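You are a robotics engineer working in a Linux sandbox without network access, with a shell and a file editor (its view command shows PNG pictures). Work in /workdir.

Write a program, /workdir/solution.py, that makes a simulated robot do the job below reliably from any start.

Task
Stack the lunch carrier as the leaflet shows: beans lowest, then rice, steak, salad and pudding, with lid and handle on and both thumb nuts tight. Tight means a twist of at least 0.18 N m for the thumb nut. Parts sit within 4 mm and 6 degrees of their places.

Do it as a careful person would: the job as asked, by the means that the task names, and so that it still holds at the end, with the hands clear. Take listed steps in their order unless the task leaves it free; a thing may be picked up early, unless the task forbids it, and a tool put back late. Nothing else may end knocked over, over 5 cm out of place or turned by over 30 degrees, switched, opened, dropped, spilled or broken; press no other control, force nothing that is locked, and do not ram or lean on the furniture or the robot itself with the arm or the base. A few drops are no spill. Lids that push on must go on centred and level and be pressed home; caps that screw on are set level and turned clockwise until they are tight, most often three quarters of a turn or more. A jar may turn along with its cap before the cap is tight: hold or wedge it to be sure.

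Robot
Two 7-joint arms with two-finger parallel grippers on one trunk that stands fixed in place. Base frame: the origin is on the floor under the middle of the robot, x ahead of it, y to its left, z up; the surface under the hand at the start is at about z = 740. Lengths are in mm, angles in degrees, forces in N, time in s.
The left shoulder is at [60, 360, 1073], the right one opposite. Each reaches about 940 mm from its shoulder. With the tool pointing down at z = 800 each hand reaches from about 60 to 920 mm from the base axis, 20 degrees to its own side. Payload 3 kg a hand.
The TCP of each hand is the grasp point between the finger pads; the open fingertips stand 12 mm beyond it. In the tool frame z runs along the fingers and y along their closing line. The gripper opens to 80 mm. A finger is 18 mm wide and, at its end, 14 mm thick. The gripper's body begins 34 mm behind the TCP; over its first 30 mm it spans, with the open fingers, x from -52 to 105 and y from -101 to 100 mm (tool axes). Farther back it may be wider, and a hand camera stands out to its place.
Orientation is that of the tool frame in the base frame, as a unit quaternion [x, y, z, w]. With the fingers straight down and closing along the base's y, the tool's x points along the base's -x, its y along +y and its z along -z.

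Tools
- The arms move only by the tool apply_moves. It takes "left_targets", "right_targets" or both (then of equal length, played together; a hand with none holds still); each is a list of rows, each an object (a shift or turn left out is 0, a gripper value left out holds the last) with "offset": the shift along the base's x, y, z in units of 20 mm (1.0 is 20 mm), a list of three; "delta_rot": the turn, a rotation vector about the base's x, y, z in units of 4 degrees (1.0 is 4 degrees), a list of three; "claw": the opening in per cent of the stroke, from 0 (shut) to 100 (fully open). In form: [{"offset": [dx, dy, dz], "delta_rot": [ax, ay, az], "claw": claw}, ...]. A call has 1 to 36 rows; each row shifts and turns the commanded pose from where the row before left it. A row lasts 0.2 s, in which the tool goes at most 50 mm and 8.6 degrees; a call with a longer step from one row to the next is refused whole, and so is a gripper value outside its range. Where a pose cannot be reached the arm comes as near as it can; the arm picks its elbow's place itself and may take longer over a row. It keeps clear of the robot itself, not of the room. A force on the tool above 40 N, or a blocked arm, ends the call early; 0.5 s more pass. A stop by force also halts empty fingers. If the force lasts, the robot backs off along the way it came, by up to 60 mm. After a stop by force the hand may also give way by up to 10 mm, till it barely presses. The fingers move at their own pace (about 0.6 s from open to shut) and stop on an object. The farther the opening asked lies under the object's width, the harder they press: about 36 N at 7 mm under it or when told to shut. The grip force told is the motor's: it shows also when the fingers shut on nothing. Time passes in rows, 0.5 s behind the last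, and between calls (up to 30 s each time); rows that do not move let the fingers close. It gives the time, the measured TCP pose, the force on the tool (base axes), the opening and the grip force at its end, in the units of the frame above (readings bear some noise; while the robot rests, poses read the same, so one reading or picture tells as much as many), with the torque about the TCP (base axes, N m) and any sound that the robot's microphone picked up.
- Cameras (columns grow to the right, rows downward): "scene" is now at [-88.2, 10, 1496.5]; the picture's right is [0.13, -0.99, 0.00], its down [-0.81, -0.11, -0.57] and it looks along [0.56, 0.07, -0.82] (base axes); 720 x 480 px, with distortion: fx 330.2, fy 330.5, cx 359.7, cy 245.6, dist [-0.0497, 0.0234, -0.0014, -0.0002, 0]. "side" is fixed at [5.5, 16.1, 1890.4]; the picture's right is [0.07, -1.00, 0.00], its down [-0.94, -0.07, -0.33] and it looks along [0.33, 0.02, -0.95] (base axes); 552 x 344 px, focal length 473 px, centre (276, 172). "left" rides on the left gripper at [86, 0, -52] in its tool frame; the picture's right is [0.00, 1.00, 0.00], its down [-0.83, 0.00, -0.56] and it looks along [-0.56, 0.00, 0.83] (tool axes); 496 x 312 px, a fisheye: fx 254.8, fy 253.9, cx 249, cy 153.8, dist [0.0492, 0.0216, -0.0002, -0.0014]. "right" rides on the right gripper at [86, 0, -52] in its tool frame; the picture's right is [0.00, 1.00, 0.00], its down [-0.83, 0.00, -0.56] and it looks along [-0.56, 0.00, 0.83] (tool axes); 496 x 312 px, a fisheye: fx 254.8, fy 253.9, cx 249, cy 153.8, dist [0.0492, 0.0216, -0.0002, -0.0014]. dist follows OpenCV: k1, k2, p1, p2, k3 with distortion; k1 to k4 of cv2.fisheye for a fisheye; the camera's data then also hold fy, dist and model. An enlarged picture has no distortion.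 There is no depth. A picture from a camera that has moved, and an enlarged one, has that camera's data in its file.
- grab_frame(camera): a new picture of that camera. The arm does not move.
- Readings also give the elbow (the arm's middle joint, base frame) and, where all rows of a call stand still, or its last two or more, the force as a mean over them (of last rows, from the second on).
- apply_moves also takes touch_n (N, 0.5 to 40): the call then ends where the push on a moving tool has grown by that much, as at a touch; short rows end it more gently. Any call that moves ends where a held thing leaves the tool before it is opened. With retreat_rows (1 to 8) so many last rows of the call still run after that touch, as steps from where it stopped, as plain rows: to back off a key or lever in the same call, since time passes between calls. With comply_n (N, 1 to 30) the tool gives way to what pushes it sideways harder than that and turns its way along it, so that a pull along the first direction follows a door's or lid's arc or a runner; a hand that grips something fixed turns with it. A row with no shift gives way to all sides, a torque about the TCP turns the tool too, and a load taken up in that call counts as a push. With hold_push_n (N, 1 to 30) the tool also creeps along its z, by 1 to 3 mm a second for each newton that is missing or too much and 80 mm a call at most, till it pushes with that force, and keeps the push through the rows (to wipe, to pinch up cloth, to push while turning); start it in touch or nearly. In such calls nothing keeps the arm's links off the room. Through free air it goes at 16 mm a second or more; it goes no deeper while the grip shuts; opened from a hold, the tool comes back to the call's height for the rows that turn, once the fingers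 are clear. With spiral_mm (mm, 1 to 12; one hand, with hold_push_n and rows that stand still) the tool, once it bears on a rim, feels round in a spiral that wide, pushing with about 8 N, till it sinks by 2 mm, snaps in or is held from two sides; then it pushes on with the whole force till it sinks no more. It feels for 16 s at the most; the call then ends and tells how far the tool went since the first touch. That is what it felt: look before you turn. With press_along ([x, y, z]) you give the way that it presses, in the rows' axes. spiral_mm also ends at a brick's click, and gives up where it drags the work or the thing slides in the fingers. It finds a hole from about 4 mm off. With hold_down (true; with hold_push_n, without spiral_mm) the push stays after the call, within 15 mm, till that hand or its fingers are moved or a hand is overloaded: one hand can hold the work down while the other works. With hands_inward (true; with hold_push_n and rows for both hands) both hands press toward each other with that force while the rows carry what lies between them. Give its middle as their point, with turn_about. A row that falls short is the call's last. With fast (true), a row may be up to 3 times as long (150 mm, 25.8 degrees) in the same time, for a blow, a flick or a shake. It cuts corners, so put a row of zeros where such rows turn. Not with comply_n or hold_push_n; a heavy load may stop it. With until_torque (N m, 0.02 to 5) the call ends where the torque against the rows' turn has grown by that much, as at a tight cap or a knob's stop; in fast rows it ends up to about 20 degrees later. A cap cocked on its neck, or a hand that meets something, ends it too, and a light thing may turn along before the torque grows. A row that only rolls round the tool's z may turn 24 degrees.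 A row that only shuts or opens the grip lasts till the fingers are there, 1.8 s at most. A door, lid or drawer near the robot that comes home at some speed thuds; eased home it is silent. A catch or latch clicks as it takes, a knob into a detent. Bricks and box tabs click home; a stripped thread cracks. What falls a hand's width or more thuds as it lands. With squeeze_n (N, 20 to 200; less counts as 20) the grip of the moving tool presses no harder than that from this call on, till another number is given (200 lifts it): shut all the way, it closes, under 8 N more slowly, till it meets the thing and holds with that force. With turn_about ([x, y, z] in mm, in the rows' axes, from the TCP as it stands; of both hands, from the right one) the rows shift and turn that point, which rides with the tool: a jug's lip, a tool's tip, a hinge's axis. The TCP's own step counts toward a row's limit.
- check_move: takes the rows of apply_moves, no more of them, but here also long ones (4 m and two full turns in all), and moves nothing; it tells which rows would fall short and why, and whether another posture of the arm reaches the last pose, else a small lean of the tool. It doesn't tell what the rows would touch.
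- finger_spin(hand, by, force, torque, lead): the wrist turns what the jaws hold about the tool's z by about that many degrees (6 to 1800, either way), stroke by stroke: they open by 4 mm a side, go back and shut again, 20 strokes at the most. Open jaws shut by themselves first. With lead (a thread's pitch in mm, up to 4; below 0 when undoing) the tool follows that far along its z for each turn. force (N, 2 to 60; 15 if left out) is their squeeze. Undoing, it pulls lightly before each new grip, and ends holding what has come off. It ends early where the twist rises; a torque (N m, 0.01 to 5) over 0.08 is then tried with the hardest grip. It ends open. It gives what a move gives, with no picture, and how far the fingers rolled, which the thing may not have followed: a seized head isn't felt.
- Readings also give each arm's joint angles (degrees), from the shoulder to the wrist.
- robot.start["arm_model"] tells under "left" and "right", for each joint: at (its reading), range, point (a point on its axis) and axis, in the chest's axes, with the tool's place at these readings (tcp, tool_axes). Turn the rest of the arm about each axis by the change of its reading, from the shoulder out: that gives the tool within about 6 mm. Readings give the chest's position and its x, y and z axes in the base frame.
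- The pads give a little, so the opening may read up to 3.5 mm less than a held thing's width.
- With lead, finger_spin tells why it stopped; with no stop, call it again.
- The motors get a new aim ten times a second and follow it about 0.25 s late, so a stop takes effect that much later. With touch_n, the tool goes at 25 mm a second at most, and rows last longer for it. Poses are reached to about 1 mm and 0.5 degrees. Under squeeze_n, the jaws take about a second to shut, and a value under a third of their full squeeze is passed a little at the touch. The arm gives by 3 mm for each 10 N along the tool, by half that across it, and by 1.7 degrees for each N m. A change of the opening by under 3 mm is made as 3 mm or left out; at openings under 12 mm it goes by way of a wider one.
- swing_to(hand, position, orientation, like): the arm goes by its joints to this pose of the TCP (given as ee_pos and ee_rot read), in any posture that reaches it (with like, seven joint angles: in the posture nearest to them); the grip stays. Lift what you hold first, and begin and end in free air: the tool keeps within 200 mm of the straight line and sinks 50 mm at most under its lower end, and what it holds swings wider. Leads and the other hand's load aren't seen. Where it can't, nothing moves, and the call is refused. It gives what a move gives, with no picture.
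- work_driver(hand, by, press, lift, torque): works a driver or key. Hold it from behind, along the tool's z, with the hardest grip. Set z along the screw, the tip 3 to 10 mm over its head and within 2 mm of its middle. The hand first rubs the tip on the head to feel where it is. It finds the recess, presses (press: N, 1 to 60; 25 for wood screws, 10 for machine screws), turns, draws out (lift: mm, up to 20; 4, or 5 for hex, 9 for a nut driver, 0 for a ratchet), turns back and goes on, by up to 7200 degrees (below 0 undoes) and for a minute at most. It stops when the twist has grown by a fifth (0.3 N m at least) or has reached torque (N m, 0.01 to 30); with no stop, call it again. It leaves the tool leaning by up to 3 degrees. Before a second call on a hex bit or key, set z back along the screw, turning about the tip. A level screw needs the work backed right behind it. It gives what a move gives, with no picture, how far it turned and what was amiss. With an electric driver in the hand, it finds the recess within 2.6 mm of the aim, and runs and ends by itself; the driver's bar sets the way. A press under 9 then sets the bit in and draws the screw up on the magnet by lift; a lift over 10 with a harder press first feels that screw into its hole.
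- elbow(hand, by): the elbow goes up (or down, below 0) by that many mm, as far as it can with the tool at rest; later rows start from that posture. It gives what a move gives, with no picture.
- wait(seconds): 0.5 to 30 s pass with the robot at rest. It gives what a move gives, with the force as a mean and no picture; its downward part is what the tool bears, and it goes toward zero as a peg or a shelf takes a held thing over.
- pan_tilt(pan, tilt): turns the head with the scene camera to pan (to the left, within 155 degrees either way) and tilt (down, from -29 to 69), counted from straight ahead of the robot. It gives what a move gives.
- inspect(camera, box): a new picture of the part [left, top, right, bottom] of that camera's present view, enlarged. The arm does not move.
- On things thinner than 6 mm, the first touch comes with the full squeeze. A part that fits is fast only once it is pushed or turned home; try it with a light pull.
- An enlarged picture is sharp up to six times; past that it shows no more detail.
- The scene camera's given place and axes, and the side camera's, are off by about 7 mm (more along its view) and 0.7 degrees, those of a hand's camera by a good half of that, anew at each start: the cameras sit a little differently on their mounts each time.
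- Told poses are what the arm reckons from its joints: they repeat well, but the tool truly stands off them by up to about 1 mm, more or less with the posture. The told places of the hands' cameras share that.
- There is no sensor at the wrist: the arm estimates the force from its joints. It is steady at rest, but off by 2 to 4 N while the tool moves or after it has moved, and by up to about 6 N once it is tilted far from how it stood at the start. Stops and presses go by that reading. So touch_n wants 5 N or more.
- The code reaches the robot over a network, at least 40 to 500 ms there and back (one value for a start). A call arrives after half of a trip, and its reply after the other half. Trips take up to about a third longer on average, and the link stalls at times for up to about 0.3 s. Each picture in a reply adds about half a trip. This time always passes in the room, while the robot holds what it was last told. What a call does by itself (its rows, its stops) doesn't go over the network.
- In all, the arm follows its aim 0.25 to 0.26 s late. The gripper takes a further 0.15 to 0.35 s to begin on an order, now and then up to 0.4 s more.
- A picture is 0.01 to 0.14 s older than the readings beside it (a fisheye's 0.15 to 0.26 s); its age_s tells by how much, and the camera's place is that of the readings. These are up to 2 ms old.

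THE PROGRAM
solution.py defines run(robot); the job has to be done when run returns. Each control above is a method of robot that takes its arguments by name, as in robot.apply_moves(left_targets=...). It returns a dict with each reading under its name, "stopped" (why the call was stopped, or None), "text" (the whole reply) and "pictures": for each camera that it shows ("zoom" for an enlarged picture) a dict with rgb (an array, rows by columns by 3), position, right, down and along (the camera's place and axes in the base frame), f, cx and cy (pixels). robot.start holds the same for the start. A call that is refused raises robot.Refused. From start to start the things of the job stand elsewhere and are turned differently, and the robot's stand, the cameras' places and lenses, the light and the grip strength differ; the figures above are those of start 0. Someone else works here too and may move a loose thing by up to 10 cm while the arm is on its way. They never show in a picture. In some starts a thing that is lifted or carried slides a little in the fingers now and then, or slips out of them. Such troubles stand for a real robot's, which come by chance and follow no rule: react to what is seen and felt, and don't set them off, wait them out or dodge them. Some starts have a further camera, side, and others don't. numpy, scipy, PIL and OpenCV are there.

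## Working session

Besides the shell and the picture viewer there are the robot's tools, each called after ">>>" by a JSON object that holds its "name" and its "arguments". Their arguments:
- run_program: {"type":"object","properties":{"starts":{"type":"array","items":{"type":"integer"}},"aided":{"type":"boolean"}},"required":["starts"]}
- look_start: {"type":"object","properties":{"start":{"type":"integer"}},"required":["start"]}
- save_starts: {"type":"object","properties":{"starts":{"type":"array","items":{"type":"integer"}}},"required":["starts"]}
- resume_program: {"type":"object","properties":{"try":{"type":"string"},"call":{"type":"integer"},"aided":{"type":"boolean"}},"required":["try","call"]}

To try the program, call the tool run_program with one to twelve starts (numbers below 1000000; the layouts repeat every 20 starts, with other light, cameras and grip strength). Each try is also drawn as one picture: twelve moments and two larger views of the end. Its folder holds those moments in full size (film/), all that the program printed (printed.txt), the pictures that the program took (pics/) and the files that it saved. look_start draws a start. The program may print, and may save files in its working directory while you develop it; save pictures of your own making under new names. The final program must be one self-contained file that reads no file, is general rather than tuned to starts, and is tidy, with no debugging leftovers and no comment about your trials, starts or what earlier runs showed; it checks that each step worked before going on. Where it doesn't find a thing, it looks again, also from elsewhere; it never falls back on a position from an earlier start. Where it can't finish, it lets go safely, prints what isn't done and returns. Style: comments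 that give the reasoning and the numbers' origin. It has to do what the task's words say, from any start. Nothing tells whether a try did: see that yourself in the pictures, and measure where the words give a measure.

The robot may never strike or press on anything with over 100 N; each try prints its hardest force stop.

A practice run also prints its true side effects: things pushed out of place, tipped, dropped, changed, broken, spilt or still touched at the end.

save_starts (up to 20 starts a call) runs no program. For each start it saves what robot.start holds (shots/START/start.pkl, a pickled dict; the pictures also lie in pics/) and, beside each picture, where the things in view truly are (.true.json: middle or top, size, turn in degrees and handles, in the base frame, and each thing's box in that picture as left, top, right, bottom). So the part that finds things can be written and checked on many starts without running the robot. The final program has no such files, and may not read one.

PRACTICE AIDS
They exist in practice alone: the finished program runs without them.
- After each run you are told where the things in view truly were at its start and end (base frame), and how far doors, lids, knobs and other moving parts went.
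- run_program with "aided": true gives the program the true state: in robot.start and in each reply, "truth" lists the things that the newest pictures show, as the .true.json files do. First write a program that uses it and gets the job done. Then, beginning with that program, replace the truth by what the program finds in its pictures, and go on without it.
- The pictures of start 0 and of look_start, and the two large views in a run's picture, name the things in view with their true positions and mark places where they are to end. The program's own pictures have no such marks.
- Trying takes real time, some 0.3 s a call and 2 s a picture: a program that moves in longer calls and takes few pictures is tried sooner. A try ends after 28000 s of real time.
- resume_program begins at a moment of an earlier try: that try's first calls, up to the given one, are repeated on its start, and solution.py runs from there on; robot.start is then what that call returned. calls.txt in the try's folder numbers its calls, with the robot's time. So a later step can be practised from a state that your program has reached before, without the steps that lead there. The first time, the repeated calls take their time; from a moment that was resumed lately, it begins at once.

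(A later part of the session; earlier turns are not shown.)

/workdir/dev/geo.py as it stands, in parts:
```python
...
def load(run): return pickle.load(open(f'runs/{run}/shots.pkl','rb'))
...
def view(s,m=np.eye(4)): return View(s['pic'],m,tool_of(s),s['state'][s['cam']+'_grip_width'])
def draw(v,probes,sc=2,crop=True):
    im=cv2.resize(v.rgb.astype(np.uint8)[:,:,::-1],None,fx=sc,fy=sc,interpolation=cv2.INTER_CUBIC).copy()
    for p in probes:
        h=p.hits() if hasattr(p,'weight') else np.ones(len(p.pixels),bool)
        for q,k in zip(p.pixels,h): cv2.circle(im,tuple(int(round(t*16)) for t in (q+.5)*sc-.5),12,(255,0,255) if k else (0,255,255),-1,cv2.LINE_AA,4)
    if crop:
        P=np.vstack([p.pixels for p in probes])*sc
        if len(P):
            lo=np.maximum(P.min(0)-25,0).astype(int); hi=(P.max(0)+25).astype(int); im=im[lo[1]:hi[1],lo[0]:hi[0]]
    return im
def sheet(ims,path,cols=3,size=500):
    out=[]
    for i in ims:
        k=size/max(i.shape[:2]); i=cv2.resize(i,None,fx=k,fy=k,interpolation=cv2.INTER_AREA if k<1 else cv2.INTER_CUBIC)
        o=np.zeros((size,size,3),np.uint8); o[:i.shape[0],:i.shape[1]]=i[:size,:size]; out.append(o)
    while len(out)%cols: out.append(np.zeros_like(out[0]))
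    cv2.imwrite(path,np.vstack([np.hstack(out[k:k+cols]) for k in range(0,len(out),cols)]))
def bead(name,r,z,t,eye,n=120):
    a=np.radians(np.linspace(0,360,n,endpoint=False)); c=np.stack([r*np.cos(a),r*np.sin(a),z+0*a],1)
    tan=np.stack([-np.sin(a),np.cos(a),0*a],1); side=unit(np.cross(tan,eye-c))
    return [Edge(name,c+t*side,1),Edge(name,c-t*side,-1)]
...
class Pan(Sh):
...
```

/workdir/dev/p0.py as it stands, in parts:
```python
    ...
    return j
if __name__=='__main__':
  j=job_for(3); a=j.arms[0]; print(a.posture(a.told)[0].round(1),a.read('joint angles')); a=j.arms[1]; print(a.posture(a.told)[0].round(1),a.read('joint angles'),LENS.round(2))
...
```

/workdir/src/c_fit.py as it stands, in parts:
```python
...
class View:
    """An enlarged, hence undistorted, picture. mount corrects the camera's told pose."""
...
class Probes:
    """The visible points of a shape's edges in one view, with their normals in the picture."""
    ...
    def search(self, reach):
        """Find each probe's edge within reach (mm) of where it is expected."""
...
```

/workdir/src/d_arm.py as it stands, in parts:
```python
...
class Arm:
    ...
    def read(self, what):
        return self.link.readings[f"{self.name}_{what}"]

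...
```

```bash
cd /workdir; head -52 runs/011_start6/printed.txt | cut -c1-190; tail -16 runs/011_start6/calls.txt; wc -l solution.py
```

```text
12 surveyed  [] 
26 calibrated r x [0.89, 3.45, -0.31, -0.1, 0.35, 0.41, 2.17, 2.29, -1.05, 1.13] shares [0.8, 0.9, 0.89, 0.96, 1.0, 0.95]
42 calibrated l x [0.25, -2.6, -3.96, 0.11, -0.06, -0.18, 2.75, 0.15, -0.28, 0.13] shares [0.92, 0.92, 0.93, 0.98, 0.96, 0.93]
42 plan l bean pan strain 0.03 lean 0 
47 located l bean pan share 0.89 hole 1.00 err [0.3, -0.5, -1.1] 0.2 tilt 0.1/0 
49 located l bean pan share 0.82 hole 1.00 err [0.2, -0.7, -0.8] 0.2 tilt 0.2/0 
53 held l bean pan share 0.67 hole 0.89 err [-0.4, -0.5, -0.3] 0.3 tilt 1.0/1 moved 1.33
60 rods l frame share 0.63 hole 0.81 err [3.1, 0.1, -1.0] 2.2 tilt 0.0/0 
63 held l bean pan share 0.61 hole 0.90 err [0.0, -0.0, -0.9] 0.3 tilt 0.6/0 moved 1.03
63 aligned l shift [-0.08, -0.51, 0.64] turn [-0.57, -0.31, -0.18]
65 held l bean pan share 0.63 hole 0.83 err [0.1, -0.3, -0.6] 0.4 tilt 0.3/1 moved 0.11
65 aligned l shift [0.09, 0.62, -0.12] turn [-0.05, 0.32, -0.22]
67 held l bean pan share 0.62 hole 0.96 err [-0.4, -0.4, -1.2] 0.2 tilt 0.4/0 moved 0.72
67 aligned l shift [0.41, -0.55, -0.02] turn [0.29, -0.22, -0.02]
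69 held l bean pan share 0.62 hole 0.89 err [0.4, 0.1, -0.5] -0.2 tilt 0.1/0 moved 0.2
69 aligned l shift [-0.25, -0.34, -0.47] turn [0.05, 0.02, 0.41]
71 held l bean pan share 0.35 hole 0.38 err [-0.3, 1.7, -0.5] 4.1 tilt 2.6/7 moved 4.92
Setback: the bean pan has shifted in the fingers
76 plan l bean pan strain 0.03 lean 0 
81 located l bean pan share 0.89 hole 1.00 err [0.4, -0.5, -1.1] 0.2 tilt 0.2/0 
83 located l bean pan share 0.81 hole 1.00 err [0.4, -0.4, -1.2] 0.2 tilt 0.3/0 
87 held l bean pan share 0.63 hole 0.93 err [-0.5, 0.0, -1.0] 0.3 tilt 1.2/1 moved 0.86
   ! 88 apply_moves stopped in row 10 (left hand): the held thing left the tool; the commanded pose is now the measured one ['heard: thud']
Setback: it slipped out of the fingers
88 plan l bean pan strain 0.03 lean 0 
92 located l bean pan share 0.89 hole 1.00 err [-0.3, -0.7, -1.0] -0.0 tilt 0.3/0 
94 located l bean pan share 0.80 hole 1.00 err [-0.2, -0.4, -0.9] -0.0 tilt 0.3/0 
98 held l bean pan share 0.68 hole 0.93 err [0.2, -0.0, -0.8] 0.2 tilt 1.2/1 moved 1.47
105 rods l frame share 0.96 hole 0.94 err [-0.0, -0.2, -1.5] -0.4 tilt 0.0/0 
108 held l bean pan share 0.65 hole 0.87 err [-0.3, 0.4, -0.7] -0.3 tilt 0.4/0 moved 0.95
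108 aligned l shift [0.21, -0.55, -0.0] turn [-0.29, -0.3, -0.02]
110 held l bean pan share 0.66 hole 0.87 err [-0.3, 0.4, -0.9] 0.6 tilt 0.4/0 moved 0.05
110 aligned l shift [0.18, 0.45, 0.25] turn [-0.29, -0.25, 0.0]
112 held l bean pan share 0.64 hole 0.81 err [0.3, 0.5, -0.8] 0.7 tilt 0.4/1 moved 0.08
115 lowered l F [-1.1, -1.5, 2.4] T [0.28, 0.1, 0.3] w 4.5 z 785.1 yaw 94 off 0.69
117 seated l bean pan share 0.73 hole 0.96 err [-0.1, 0.9, -0.7] 0.7 tilt 0.4/0 shift [-0.17, 0.26, 0.74]
117 plan l rice pan strain 0.04 lean 0 
123 located l rice pan share 0.99 hole 1.00 err [-0.4, -0.3, -0.8] -0.0 tilt 0.1/0 
125 located l rice pan share 0.90 hole 1.00 err [-0.3, -0.0, -0.9] -0.0 tilt 0.0/0 
129 held l rice pan share 0.73 hole 0.83 err [-0.3, 0.4, -1.1] 0.1 tilt 0.9/1 moved 1.31
136 rods l frame share 0.98 hole 0.95 err [-0.0, -0.3, -1.4] -0.3 tilt 0.0/0 
139 held l rice pan share 0.55 hole 0.76 err [-0.4, 0.2, 0.9] -0.2 tilt 1.3/0 moved 5.76
139 aligned l shift [0.2, 1.0, 3.57] turn [1.25, -0.11, -1.08]
141 held l rice pan share 0.82 hole 0.97 err [0.4, -0.1, -0.3] 0.0 tilt 1.0/1 moved 3.12
141 aligned l shift [-0.68, 0.4, 1.54] turn [-0.9, -0.44, -0.3]
143 held l rice pan share 0.80 hole 0.94 err [-0.5, 0.3, -1.0] -0.5 tilt 0.3/0 moved 0.03
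143 aligned l shift [0.33, 0.22, -0.57] turn [0.14, -0.23, 0.19]
145 held l rice pan share 0.79 hole 0.91 err [0.6, 0.3, -1.1] -0.5 tilt 0.3/0 moved 0.04
145 aligned l shift [-0.72, 0.2, 0.45] turn [0.1, -0.3, 0.19]
147 held l rice pan share 0.79 hole 0.85 err [-0.3, 0.0, -1.0] 0.1 tilt 0.4/1 moved 0.07
149 lowered l F [-0.9, 0.6, -1.6] T [0.06, 0.08, 0.09] w 4.4 z 828.9 yaw 93 off 1.36
151 seated l rice pan share 0.83 hole 0.92 err [0.5, 0.1, -0.9] 0.3 tilt 0.3/0 shift [-0.56, 0.45, 0.49]
172 286.4 s apply_moves
173 286.6 s inspect
174 288.1 s apply_moves
175 289.9 s apply_moves
176 290.1 s inspect
177 291.4 s apply_moves
178 291.7 s inspect
179 293.1 s apply_moves
180 293.3 s inspect
181 294.6 s apply_moves
182 294.9 s inspect
183 297.1 s apply_moves
184 297.3 s inspect
185 299.0 s apply_moves
186 301.1 s swing_to
187 301.9 s apply_moves
1288 solution.py
```

View /workdir/runs/011_start6/film.png

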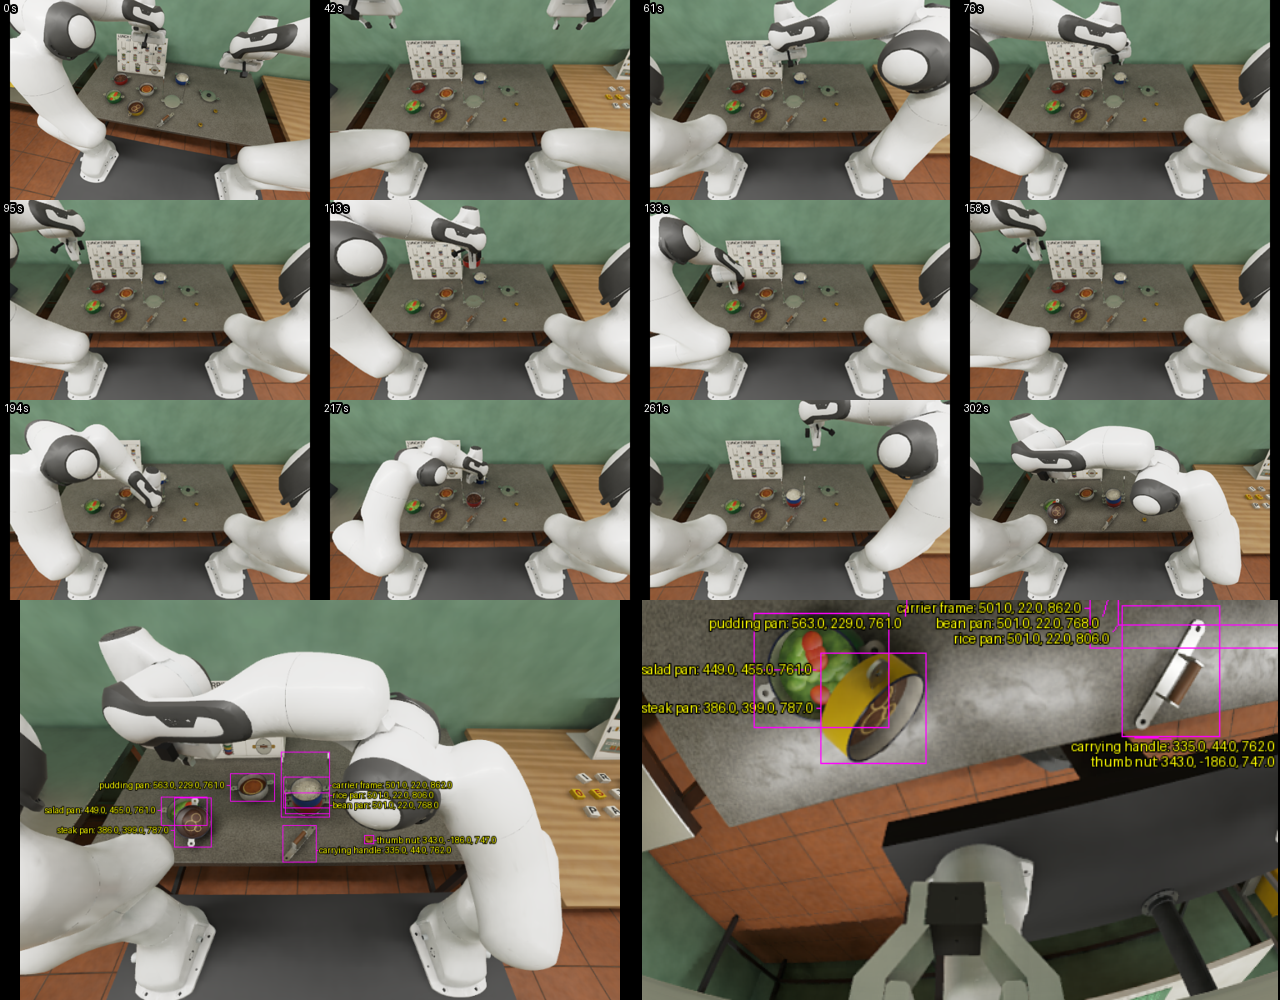

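```bash
cd /workdir; cat > dev/rv.py <<'E'
import sys,pickle,glob,os; sys.path.insert(0,'/workdir')
for f in sorted(glob.glob('/workdir/src/*.py')): exec(open(f).read())
src=open('/workdir/dev/geo.py').read(); exec(src[src.index('def draw'):src.index('def bead')])
def unpack(d):
    p=dict(rgb=d['rgb'],position=d['told'][:3,3],right=d['told'][:3,0],down=d['told'][:3,1],along=d['told'][:3,2],f=d['f'],cx=d['centre'][0]+.5,cy=d['centre'][1]+.5)
    v=View(p,np.eye(4),d['tool'],d['opening']); v.pose=d['pose']; return v
def recs(run):
    for f in sorted(glob.glob(f'/workdir/runs/{run}/rec*.pkl')):
        r=pickle.load(open(f,'rb')); r['file']=f; yield r
def shape_of(r):
    n,k=r['shape']; return Pan(0,0) if n=='Pan' else globals()[n](**k)
def show(rs,path='/workdir/pics/m.png',cols=4,size=380,crop=True):
    ims=[]
    for r in rs:
        for d in r['views']:
            v=unpack(d); ims.append(draw(v,[Probes(shape_of(r),v,r['pose']).search(.6)],crop=crop)); cv2.putText(ims[-1],str(r['call']),(5,40),0,1.2,(0,0,255),2)
    sheet(ims,path,cols,size)
if __name__=='__main__':
    C=[int(a) for a in sys.argv[2:]]; show([r for r in recs(sys.argv[1]) if r['call'] in C and 'shape' in r],crop=not os.environ.get('FULL'))
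E
FULL=1 python3 dev/rv.py 011_start6 60 105 71 139; sed -n 53,70p runs/011_start6/printed.txt | cut -c1-170
```

```text
151 plan r steak pan strain 0.08 lean 0 
159 located r steak pan share 0.94 hole 1.00 err [0.1, -0.1, -0.9] -0.2 tilt 0.1/0 
161 located r steak pan share 0.90 hole 1.00 err [-0.3, 0.3, -0.3] -0.2 tilt 0.2/0 
165 held r steak pan share 0.66 hole 1.00 err [-0.0, 0.7, -1.3] 0.1 tilt 0.9/1 moved 1.23
173 rods r frame share 0.77 hole 0.81 err [-3.7, -0.7, -0.8] 2.7 tilt 0.0/0 
176 held r steak pan share 0.59 hole 0.79 err [1.9, 1.1, 3.2] -1.4 tilt 2.1/0 moved 8.17
176 aligned r shift [-3.37, 4.37, 1.27] turn [-2.08, 0.41, 5.13]
178 held r steak pan share 0.61 hole 0.96 err [0.6, 0.6, 0.9] -0.9 tilt 0.5/1 moved 2.1
178 aligned r shift [0.84, -0.59, 1.93] turn [-0.33, 0.32, -0.46]
180 held r steak pan share 0.73 hole 1.00 err [-0.2, -0.2, -0.5] 0.4 tilt 1.4/1 moved 3.26
180 aligned r shift [1.48, -0.78, 2.33] turn [1.4, -0.36, -0.73]
182 held r steak pan share 0.75 hole 0.96 err [0.1, 0.0, -1.2] -0.1 tilt 0.0/0 moved 0.17
182 aligned r shift [0.27, -0.01, 0.37] turn [0.03, 0.02, -0.27]
184 held r steak pan share 0.72 hole 0.96 err [-0.1, 0.4, -1.1] -0.1 tilt 0.7/1 moved 0.71
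Setback: the steak pan caught on a rod's tip
   ! 187 apply_moves stopped in row 1 (right hand): the held thing left the tool; the commanded pose is now the measured one ['heard: thud']
Traceback (most recent call last):
  File "solution.py", line 1235, in run
```

View /workdir/pics/m.png

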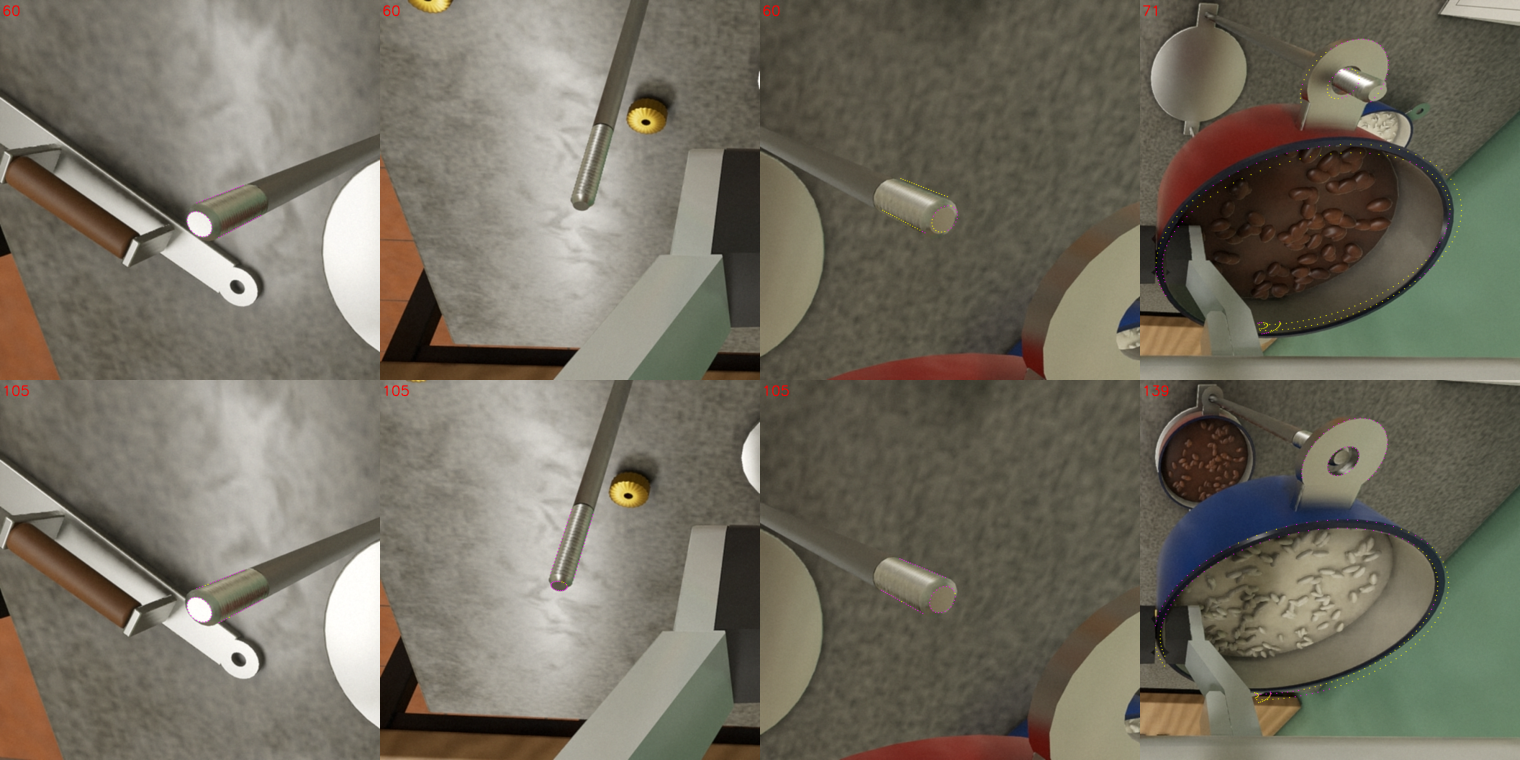

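```bash
cd /workdir && ls && cat build.sh && wc -l src/*.py dev/*.py && cat src/a_geom.py src/b_shapes.py
```

```text
build.sh
dev
mont.py
pics
runs
shots
solution.py
src
start0
#!/bin/sh
cd /workdir; cat src/*.py > solution.py
[ "$1" = dev ] && cat dev/trace.py >> solution.py
python3 -m pyflakes solution.py 2>/dev/null; python3 -c "import solution"
   85 src/a_geom.py
  235 src/b_shapes.py
  309 src/c_fit.py
  240 src/d_arm.py
  376 src/e_job.py
    7 dev/g1.py
    7 dev/g2.py
   13 dev/g3.py
  140 dev/geo.py
   35 dev/ik0.py
   28 dev/lay.py
   24 dev/p0.py
   19 dev/rv.py
   18 dev/s0.py
    6 dev/s1.py
   15 dev/s2.py
    7 dev/s3.py
   12 dev/t0.py
   43 dev/trace.py
   43 dev/x0.py
   69 dev/x1.py
 1731 total
import collections
import itertools
import math

import cv2
import numpy as np
from scipy import ndimage, optimize
from scipy.spatial.transform import Rotation

# --------------------------------------------------------------------------------------------
# Poses: 4 x 4 matrices, in mm and degrees
# --------------------------------------------------------------------------------------------

UP = np.array([0.0, 0.0, 1.0])


def rigid(position=(0, 0, 0), turn=(0, 0, 0)):
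    """The pose at a position, turned by a rotation vector."""
    pose = np.eye(4)
    pose[:3, :3] = cv2.Rodrigues(np.radians(np.asarray(turn, float)))[0]
    pose[:3, 3] = position
    return pose


def upright(x, y, z, yaw):
    return rigid((x, y, z), (0, 0, yaw))


def pointing_down(x, y, z, yaw):
    """A tool pose with the fingers straight down and the tool's x along the heading yaw."""
    return upright(x, y, z, yaw) @ rigid(turn=(180, 0, 0))


def shifted(pose, step):
    return rigid(step) @ pose


def raised(pose, z):
    return shifted(pose, (0, 0, z - pose[2, 3]))


def turned(pose, angle):
    """The pose turned about the vertical through its own origin."""
    return upright(*pose[:3, 3], angle) @ shifted(pose, -pose[:3, 3])


def apply(pose, points):
    return np.asarray(points, float) @ pose[:3, :3].T + pose[:3, 3]


def inverse(pose):
    return np.linalg.inv(pose)


def yaw_of(pose):
    return math.degrees(math.atan2(pose[1, 0], pose[0, 0]))


def tilt_of(pose):
    return math.degrees(math.acos(min(1.0, abs(pose[2, 2]))))


def wrap(angle, period=360.0):
    return (angle + period / 2) % period - period / 2


def unit(vectors):
    return vectors / np.maximum(np.linalg.norm(vectors, axis=-1, keepdims=True), 1e-9)


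def dot(a, b):
    return np.sum(a * b, axis=-1)


def step_between(a, b):
    """Shift and rotation vector, in the base's axes, that lead from pose a to pose b."""
    turn = Rotation.from_matrix(b[:3, :3] @ a[:3, :3].T).as_rotvec(degrees=True)
    return b[:3, 3] - a[:3, 3], turn


def apart(a, b):
    """The distance between two poses on the table's plane."""
    return float(np.linalg.norm(a[:2, 3] - b[:2, 3]))




# --------------------------------------------------------------------------------------------
# The carrier's parts, as measured in enlarged pictures. Each has its origin in the middle of
# its underside, z up and its holes along x.
# --------------------------------------------------------------------------------------------

ROD = 70.0       # from the carrier's middle to each rod, and so to each hole
TIP = 244.0      # height of the rods' tips

# sense: +1 if the tone rises toward the right of the edge's run, -1 if it falls, 0 if either.
Edge = collections.namedtuple("Edge", "name points sense")
Solid = collections.namedtuple("Solid", "low high is_round")


def ring(x, z, radius, start=0, end=360, count=40):
    angles = np.radians(np.linspace(start, end, count, endpoint=False))
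    return np.stack([x + radius * np.cos(angles), radius * np.sin(angles), z + 0 * angles], 1)


def arc(name, *args, **keywords):
    return Edge(name, ring(*args, **keywords), 0)


def line(name, start, end, count):
    return Edge(name, np.linspace(start, end, count), 0)


def bearing(eye, x=0.0):
    return math.degrees(math.atan2(eye[1], eye[0] - x))


def flanks(name, x, radius, low, high, eye, count):
    """The two outlines of an upright cylinder, as the eye sees it."""
    half = math.degrees(math.acos(min(1.0, radius / max(math.hypot(eye[0] - x, eye[1]), 1e-6))))
    feet = ring(x, low, radius, bearing(eye, x) - half, bearing(eye, x) + 3 * half, 2)
    return [line(name, foot, foot + (high - low) * UP, count) for foot in feet]


def ears(z, hole, sweep):
    """The two holes and, over sweep degrees, the outlines of the ears round them."""
    return [edge for x, out in ((ROD, 0), (-ROD, 180)) for edge in (
        arc("hole", x, z, hole, count=24),
        arc("ear", x, z, 11, out - sweep / 2, out + sweep / 2, count=36))]


def drum(x, radius, low, high):
    return Solid(np.array([x - radius, -radius, low]), np.array([x + radius, radius, high]), True)


def block(low, high):
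    return Solid(np.array(low, float), np.array(high, float), False)


def gripping(x, y, z, yaws):
    """Tool poses that grip at a point: upright, and leaning either way about the closing line.

    A lean of 10 degrees moves the wrist by 36 mm, for things at the ends of the arms' reach.
    """
    return [pointing_down(x, y, z, yaw) @ rigid(turn=(0, lean, 0))
            for yaw in yaws for lean in (0, 10, -10)]


class Shape:
    solids = []             # lie just inside the part: what it hides from view
    bulk = []               # lie just outside it: what the arm keeps clear of
    core = 55.0             # nothing else can lie within this distance of its middle
    yaws = range(0, 180, 4)         # the turns in which it looks different
    rough_yaws, step = [0], 6.0     # the turns and the grid that do to notice it on the table
    behind_hand = True      # whether the camera's own hand can hide it

    def edges(self, eye):
        """The outlines that it shows to an eye at this place in its own frame."""
        raise NotImplementedError

    def patches(self, eye):
        """(points, tint) for surfaces of a telling colour; TopView explains the tints."""
        return []


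class Pan(Shape):
    solids = [drum(0, 52.6, 0, 39)]
    bulk = [drum(0, 56, 0, 42), block((-81, -11, 0), (81, 11, 34))]
    # A pan is wider than the jaws, so it is pinched by its wall, midway between the ears.
    # The fingertips then stay 3 mm above the food.
    grips = gripping(0, 54, 40, (0, 180)) + gripping(0, -54, 40, (0, 180))
    width, opening = 4.3, 20.0
    holes_low, asides = 30.0, (110, 0)

    def __init__(self, food, wall):
        self.food, self.wall = food, wall

    def edges(self, eye):
        # The rim is a dark wire, 1.2 mm in radius: it shows one edge to either side.
        wire = ring(0, 41.1, 54.0, count=120)
        side = 1.2 * unit(np.cross(np.cross(UP, wire), eye - wire))
        return [Edge("rim", wire + side, 1), Edge("rim", wire - side, -1)] + ears(34, 4.0, 240)

    def patches(self, eye):
        food = np.vstack([ring(0, 26, r, count=r // 2) for r in (10, 24)])
        wall = ring(0, 14, 53, bearing(eye) - 45, bearing(eye) + 45, 12)
        from_above = math.hypot(*eye[:2]) < 0.3 * eye[2]
        return [(food, self.food)] + ([] if from_above else [(wall, self.wall)])


class Lid(Shape):
    solids = [drum(0, 14.5, 0, 21), drum(0, 55, 0, 8)] + [drum(x, 10.3, 0, 23) for x in (ROD, -ROD)]
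    bulk = [drum(0, 56, 0, 12), block((-81, -16, 0), (81, 16, 24))]
    # By the knob, the fingertips 2.5 mm above the dome; both bosses are then in the camera's view.
    grips = gripping(0, 0, 26, (0, 180))
    width, opening = 30.8, 50.0
    holes_low, asides = 0.0, (100, -100)

    def edges(self, eye):
        near = bearing(eye)
        return ([arc("disc", 0, 9, 56, count=100), arc("knob", 0, 22, 15.8, near + 100, near + 260)]
                + flanks("knob", 0, 15.8, 17, 22, eye, 6) + ears(24, 3.9, 360))

    def patches(self, eye):
        return [(ring(0, 22, 8, count=12), (-0.06, -0.09, -0.85))]


class Handle(Shape):
    solids = [block((-30, -5, 30), (30, 5, 41))] + [
        block((x - 1.5, -7, 7), (x + 1.5, 7, 43)) for x in (29.5, -29.5)]
    bulk = [block((-81, -11, 0), (81, 11, 6)), block((-32, -9, 0), (32, 9, 44))]
    grips = gripping(0, 0, 34, (0, 180))
    width, opening = 14.9, 36.0
    holes_low, asides = 0.0, (60, -60)
    core, rough_yaws, step = 11.0, range(0, 180, 10), 5.0

    def edges(self, eye):
        # The wooden grip is a level cylinder, 7.7 mm in radius, with its axis 35.5 mm up.
        toward = math.atan2(eye[2] - 35.5, eye[1])
        half = math.acos(7.7 / math.hypot(eye[2] - 35.5, eye[1]))
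        wood = [(7.7 * math.cos(a), 35.5 + 7.7 * math.sin(a)) for a in (toward + half, toward - half)]
        return ([line("wood", (-25, y, z), (25, y, z), 30) for y, z in wood]
                + [line("plate", (-60, y, 5.8), (60, y, 5.8), 50) for y in (11, -11)]
                + ears(5.8, 3.9, 200))

    def patches(self, eye):
        return [(np.linspace((-20, 0, 35.5), (20, 0, 35.5), 12), (0.33, 0.26, -0.15))]


class Nut(Shape):
    solids = [drum(0, 12.5, 0, 12)]
    bulk = [drum(0, 14, 0, 14)]
    core, yaws, step = 11.0, [0], 2.5
    grips = gripping(0, 0, 15, range(0, 360, 30))
    width, opening = 26.5, 42.0
    holes_low, asides = 0.0, (50, -50)

    def edges(self, eye):
        return [arc("hole", 0, 14, 3.25, count=30), arc("knurl", 0, 13, 13.5, count=72)]

    def patches(self, eye):
        return [(ring(0, 14, 9, count=12), (0.24, 1.22, -0.42))]


class Plate(Shape):
    """The foot of the frame."""
    solids = [drum(0, 59, 0, 6)]
    bulk = [drum(0, 60, 0, 7), block((-81, -11, 0), (81, 11, 7))]

    def edges(self, eye):
        return [arc("plate", 0, 7, 60, start, start + 156, 60) for start in (12, 192)]

    def patches(self, eye):
        return [(ring(0, 7, 35, count=12), (-0.08, 0.03, 0.15))]


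class Tips(Shape):
    """The threaded ends of the rods, down to the height low."""

    def __init__(self, places=(ROD, -ROD), low=TIP - 23):
        self.places, self.low = places, low

    def edges(self, eye):
        return [edge for x in self.places for edge in
                [arc("tip", x, TIP, 2, count=24)] + flanks("rod", x, 3, self.low, TIP - 3, eye, 20)]


class Stack(Shape):
    """The frame with what is on it so far; of that, only the top part is looked for."""
    # The empty frame is light enough to lift by one rod, with the jaws bearing its moment.
    grips = gripping(ROD, 0, TIP - 8, (90, 270)) + gripping(-ROD, 0, TIP - 8, (90, 270))
    width, opening = 6.0, 24.0
    rough_yaws = range(0, 180, 10)

    def __init__(self, top=Plate(), seat=0.0):
        self.top, self.lift = top, seat * UP
        self.height = seat + max(s.high[2] for s in top.bulk if s.high[0] > ROD)
        self.rods = Tips(low=self.height + 3)
        self.solids = [Solid(s.low + self.lift, s.high + self.lift, s.is_round) for s in top.solids]
        self.bulk = ([Solid(s.low, s.high + self.lift, s.is_round) for s in top.bulk]
                     + [drum(0, 60, 0, seat)] + [drum(x, 3, 0, TIP) for x in (ROD, -ROD)])

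    def edges(self, eye):
        return self.rods.edges(eye) + [
            e._replace(points=e.points + self.lift) for e in self.top.edges(eye - self.lift)]

    def patches(self, eye):
        return [(points + self.lift, tint) for points, tint in self.top.patches(eye - self.lift)]


class Leaflet(Shape):
    """A white board, 420 by 300 mm, that faces the robot and leans back by 28 degrees."""
    bulk = [block((x, -210, 0), (193, 210, z)) for x, z in ((0, 70), (35, 135), (70, 200), (105, 265))]
    core, yaws, rough_yaws, step = 0.0, range(-30, 31), range(-28, 29, 4), 8.0

    def edges(self, eye):
        return [line("foot", (0, -205, 2), (0, 205, 2), 80)] + [
            line("side", (5, y, 10), (106, y, 200), 40) for y in (210, -210)]

    def patches(self, eye):
        return [(np.linspace((15, -190, 28), (15, 190, 28), 15), (-0.02, -0.09, 0.63))]


class Fingers(Shape):
    """In the tool's frame: each finger's end and the seam between its pad and its body."""
    behind_hand = False

    def __init__(self, opening):
        self.half = opening / 2

    def edges(self, eye):
        return [line("finger", (9.3, side * (self.half + y0), z0), (9.3, side * (self.half + y1), z1), 14)
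                for side in (1, -1) for y0, z0, y1, z1 in ((4, 9.9, 12.5, 9.9), (9, 9, 9, -3))]


def hand_solids(opening):
    """In the tool's frame: the fingers and the gripper's body, which block the camera's view."""
    half = opening / 2
    return [block((-11, half, -40), (11, half + 26, 13)), block((-11, -half - 26, -40), (11, -half, 13)),
            block((-25, -100, -90), (22, 100, -35))]
```

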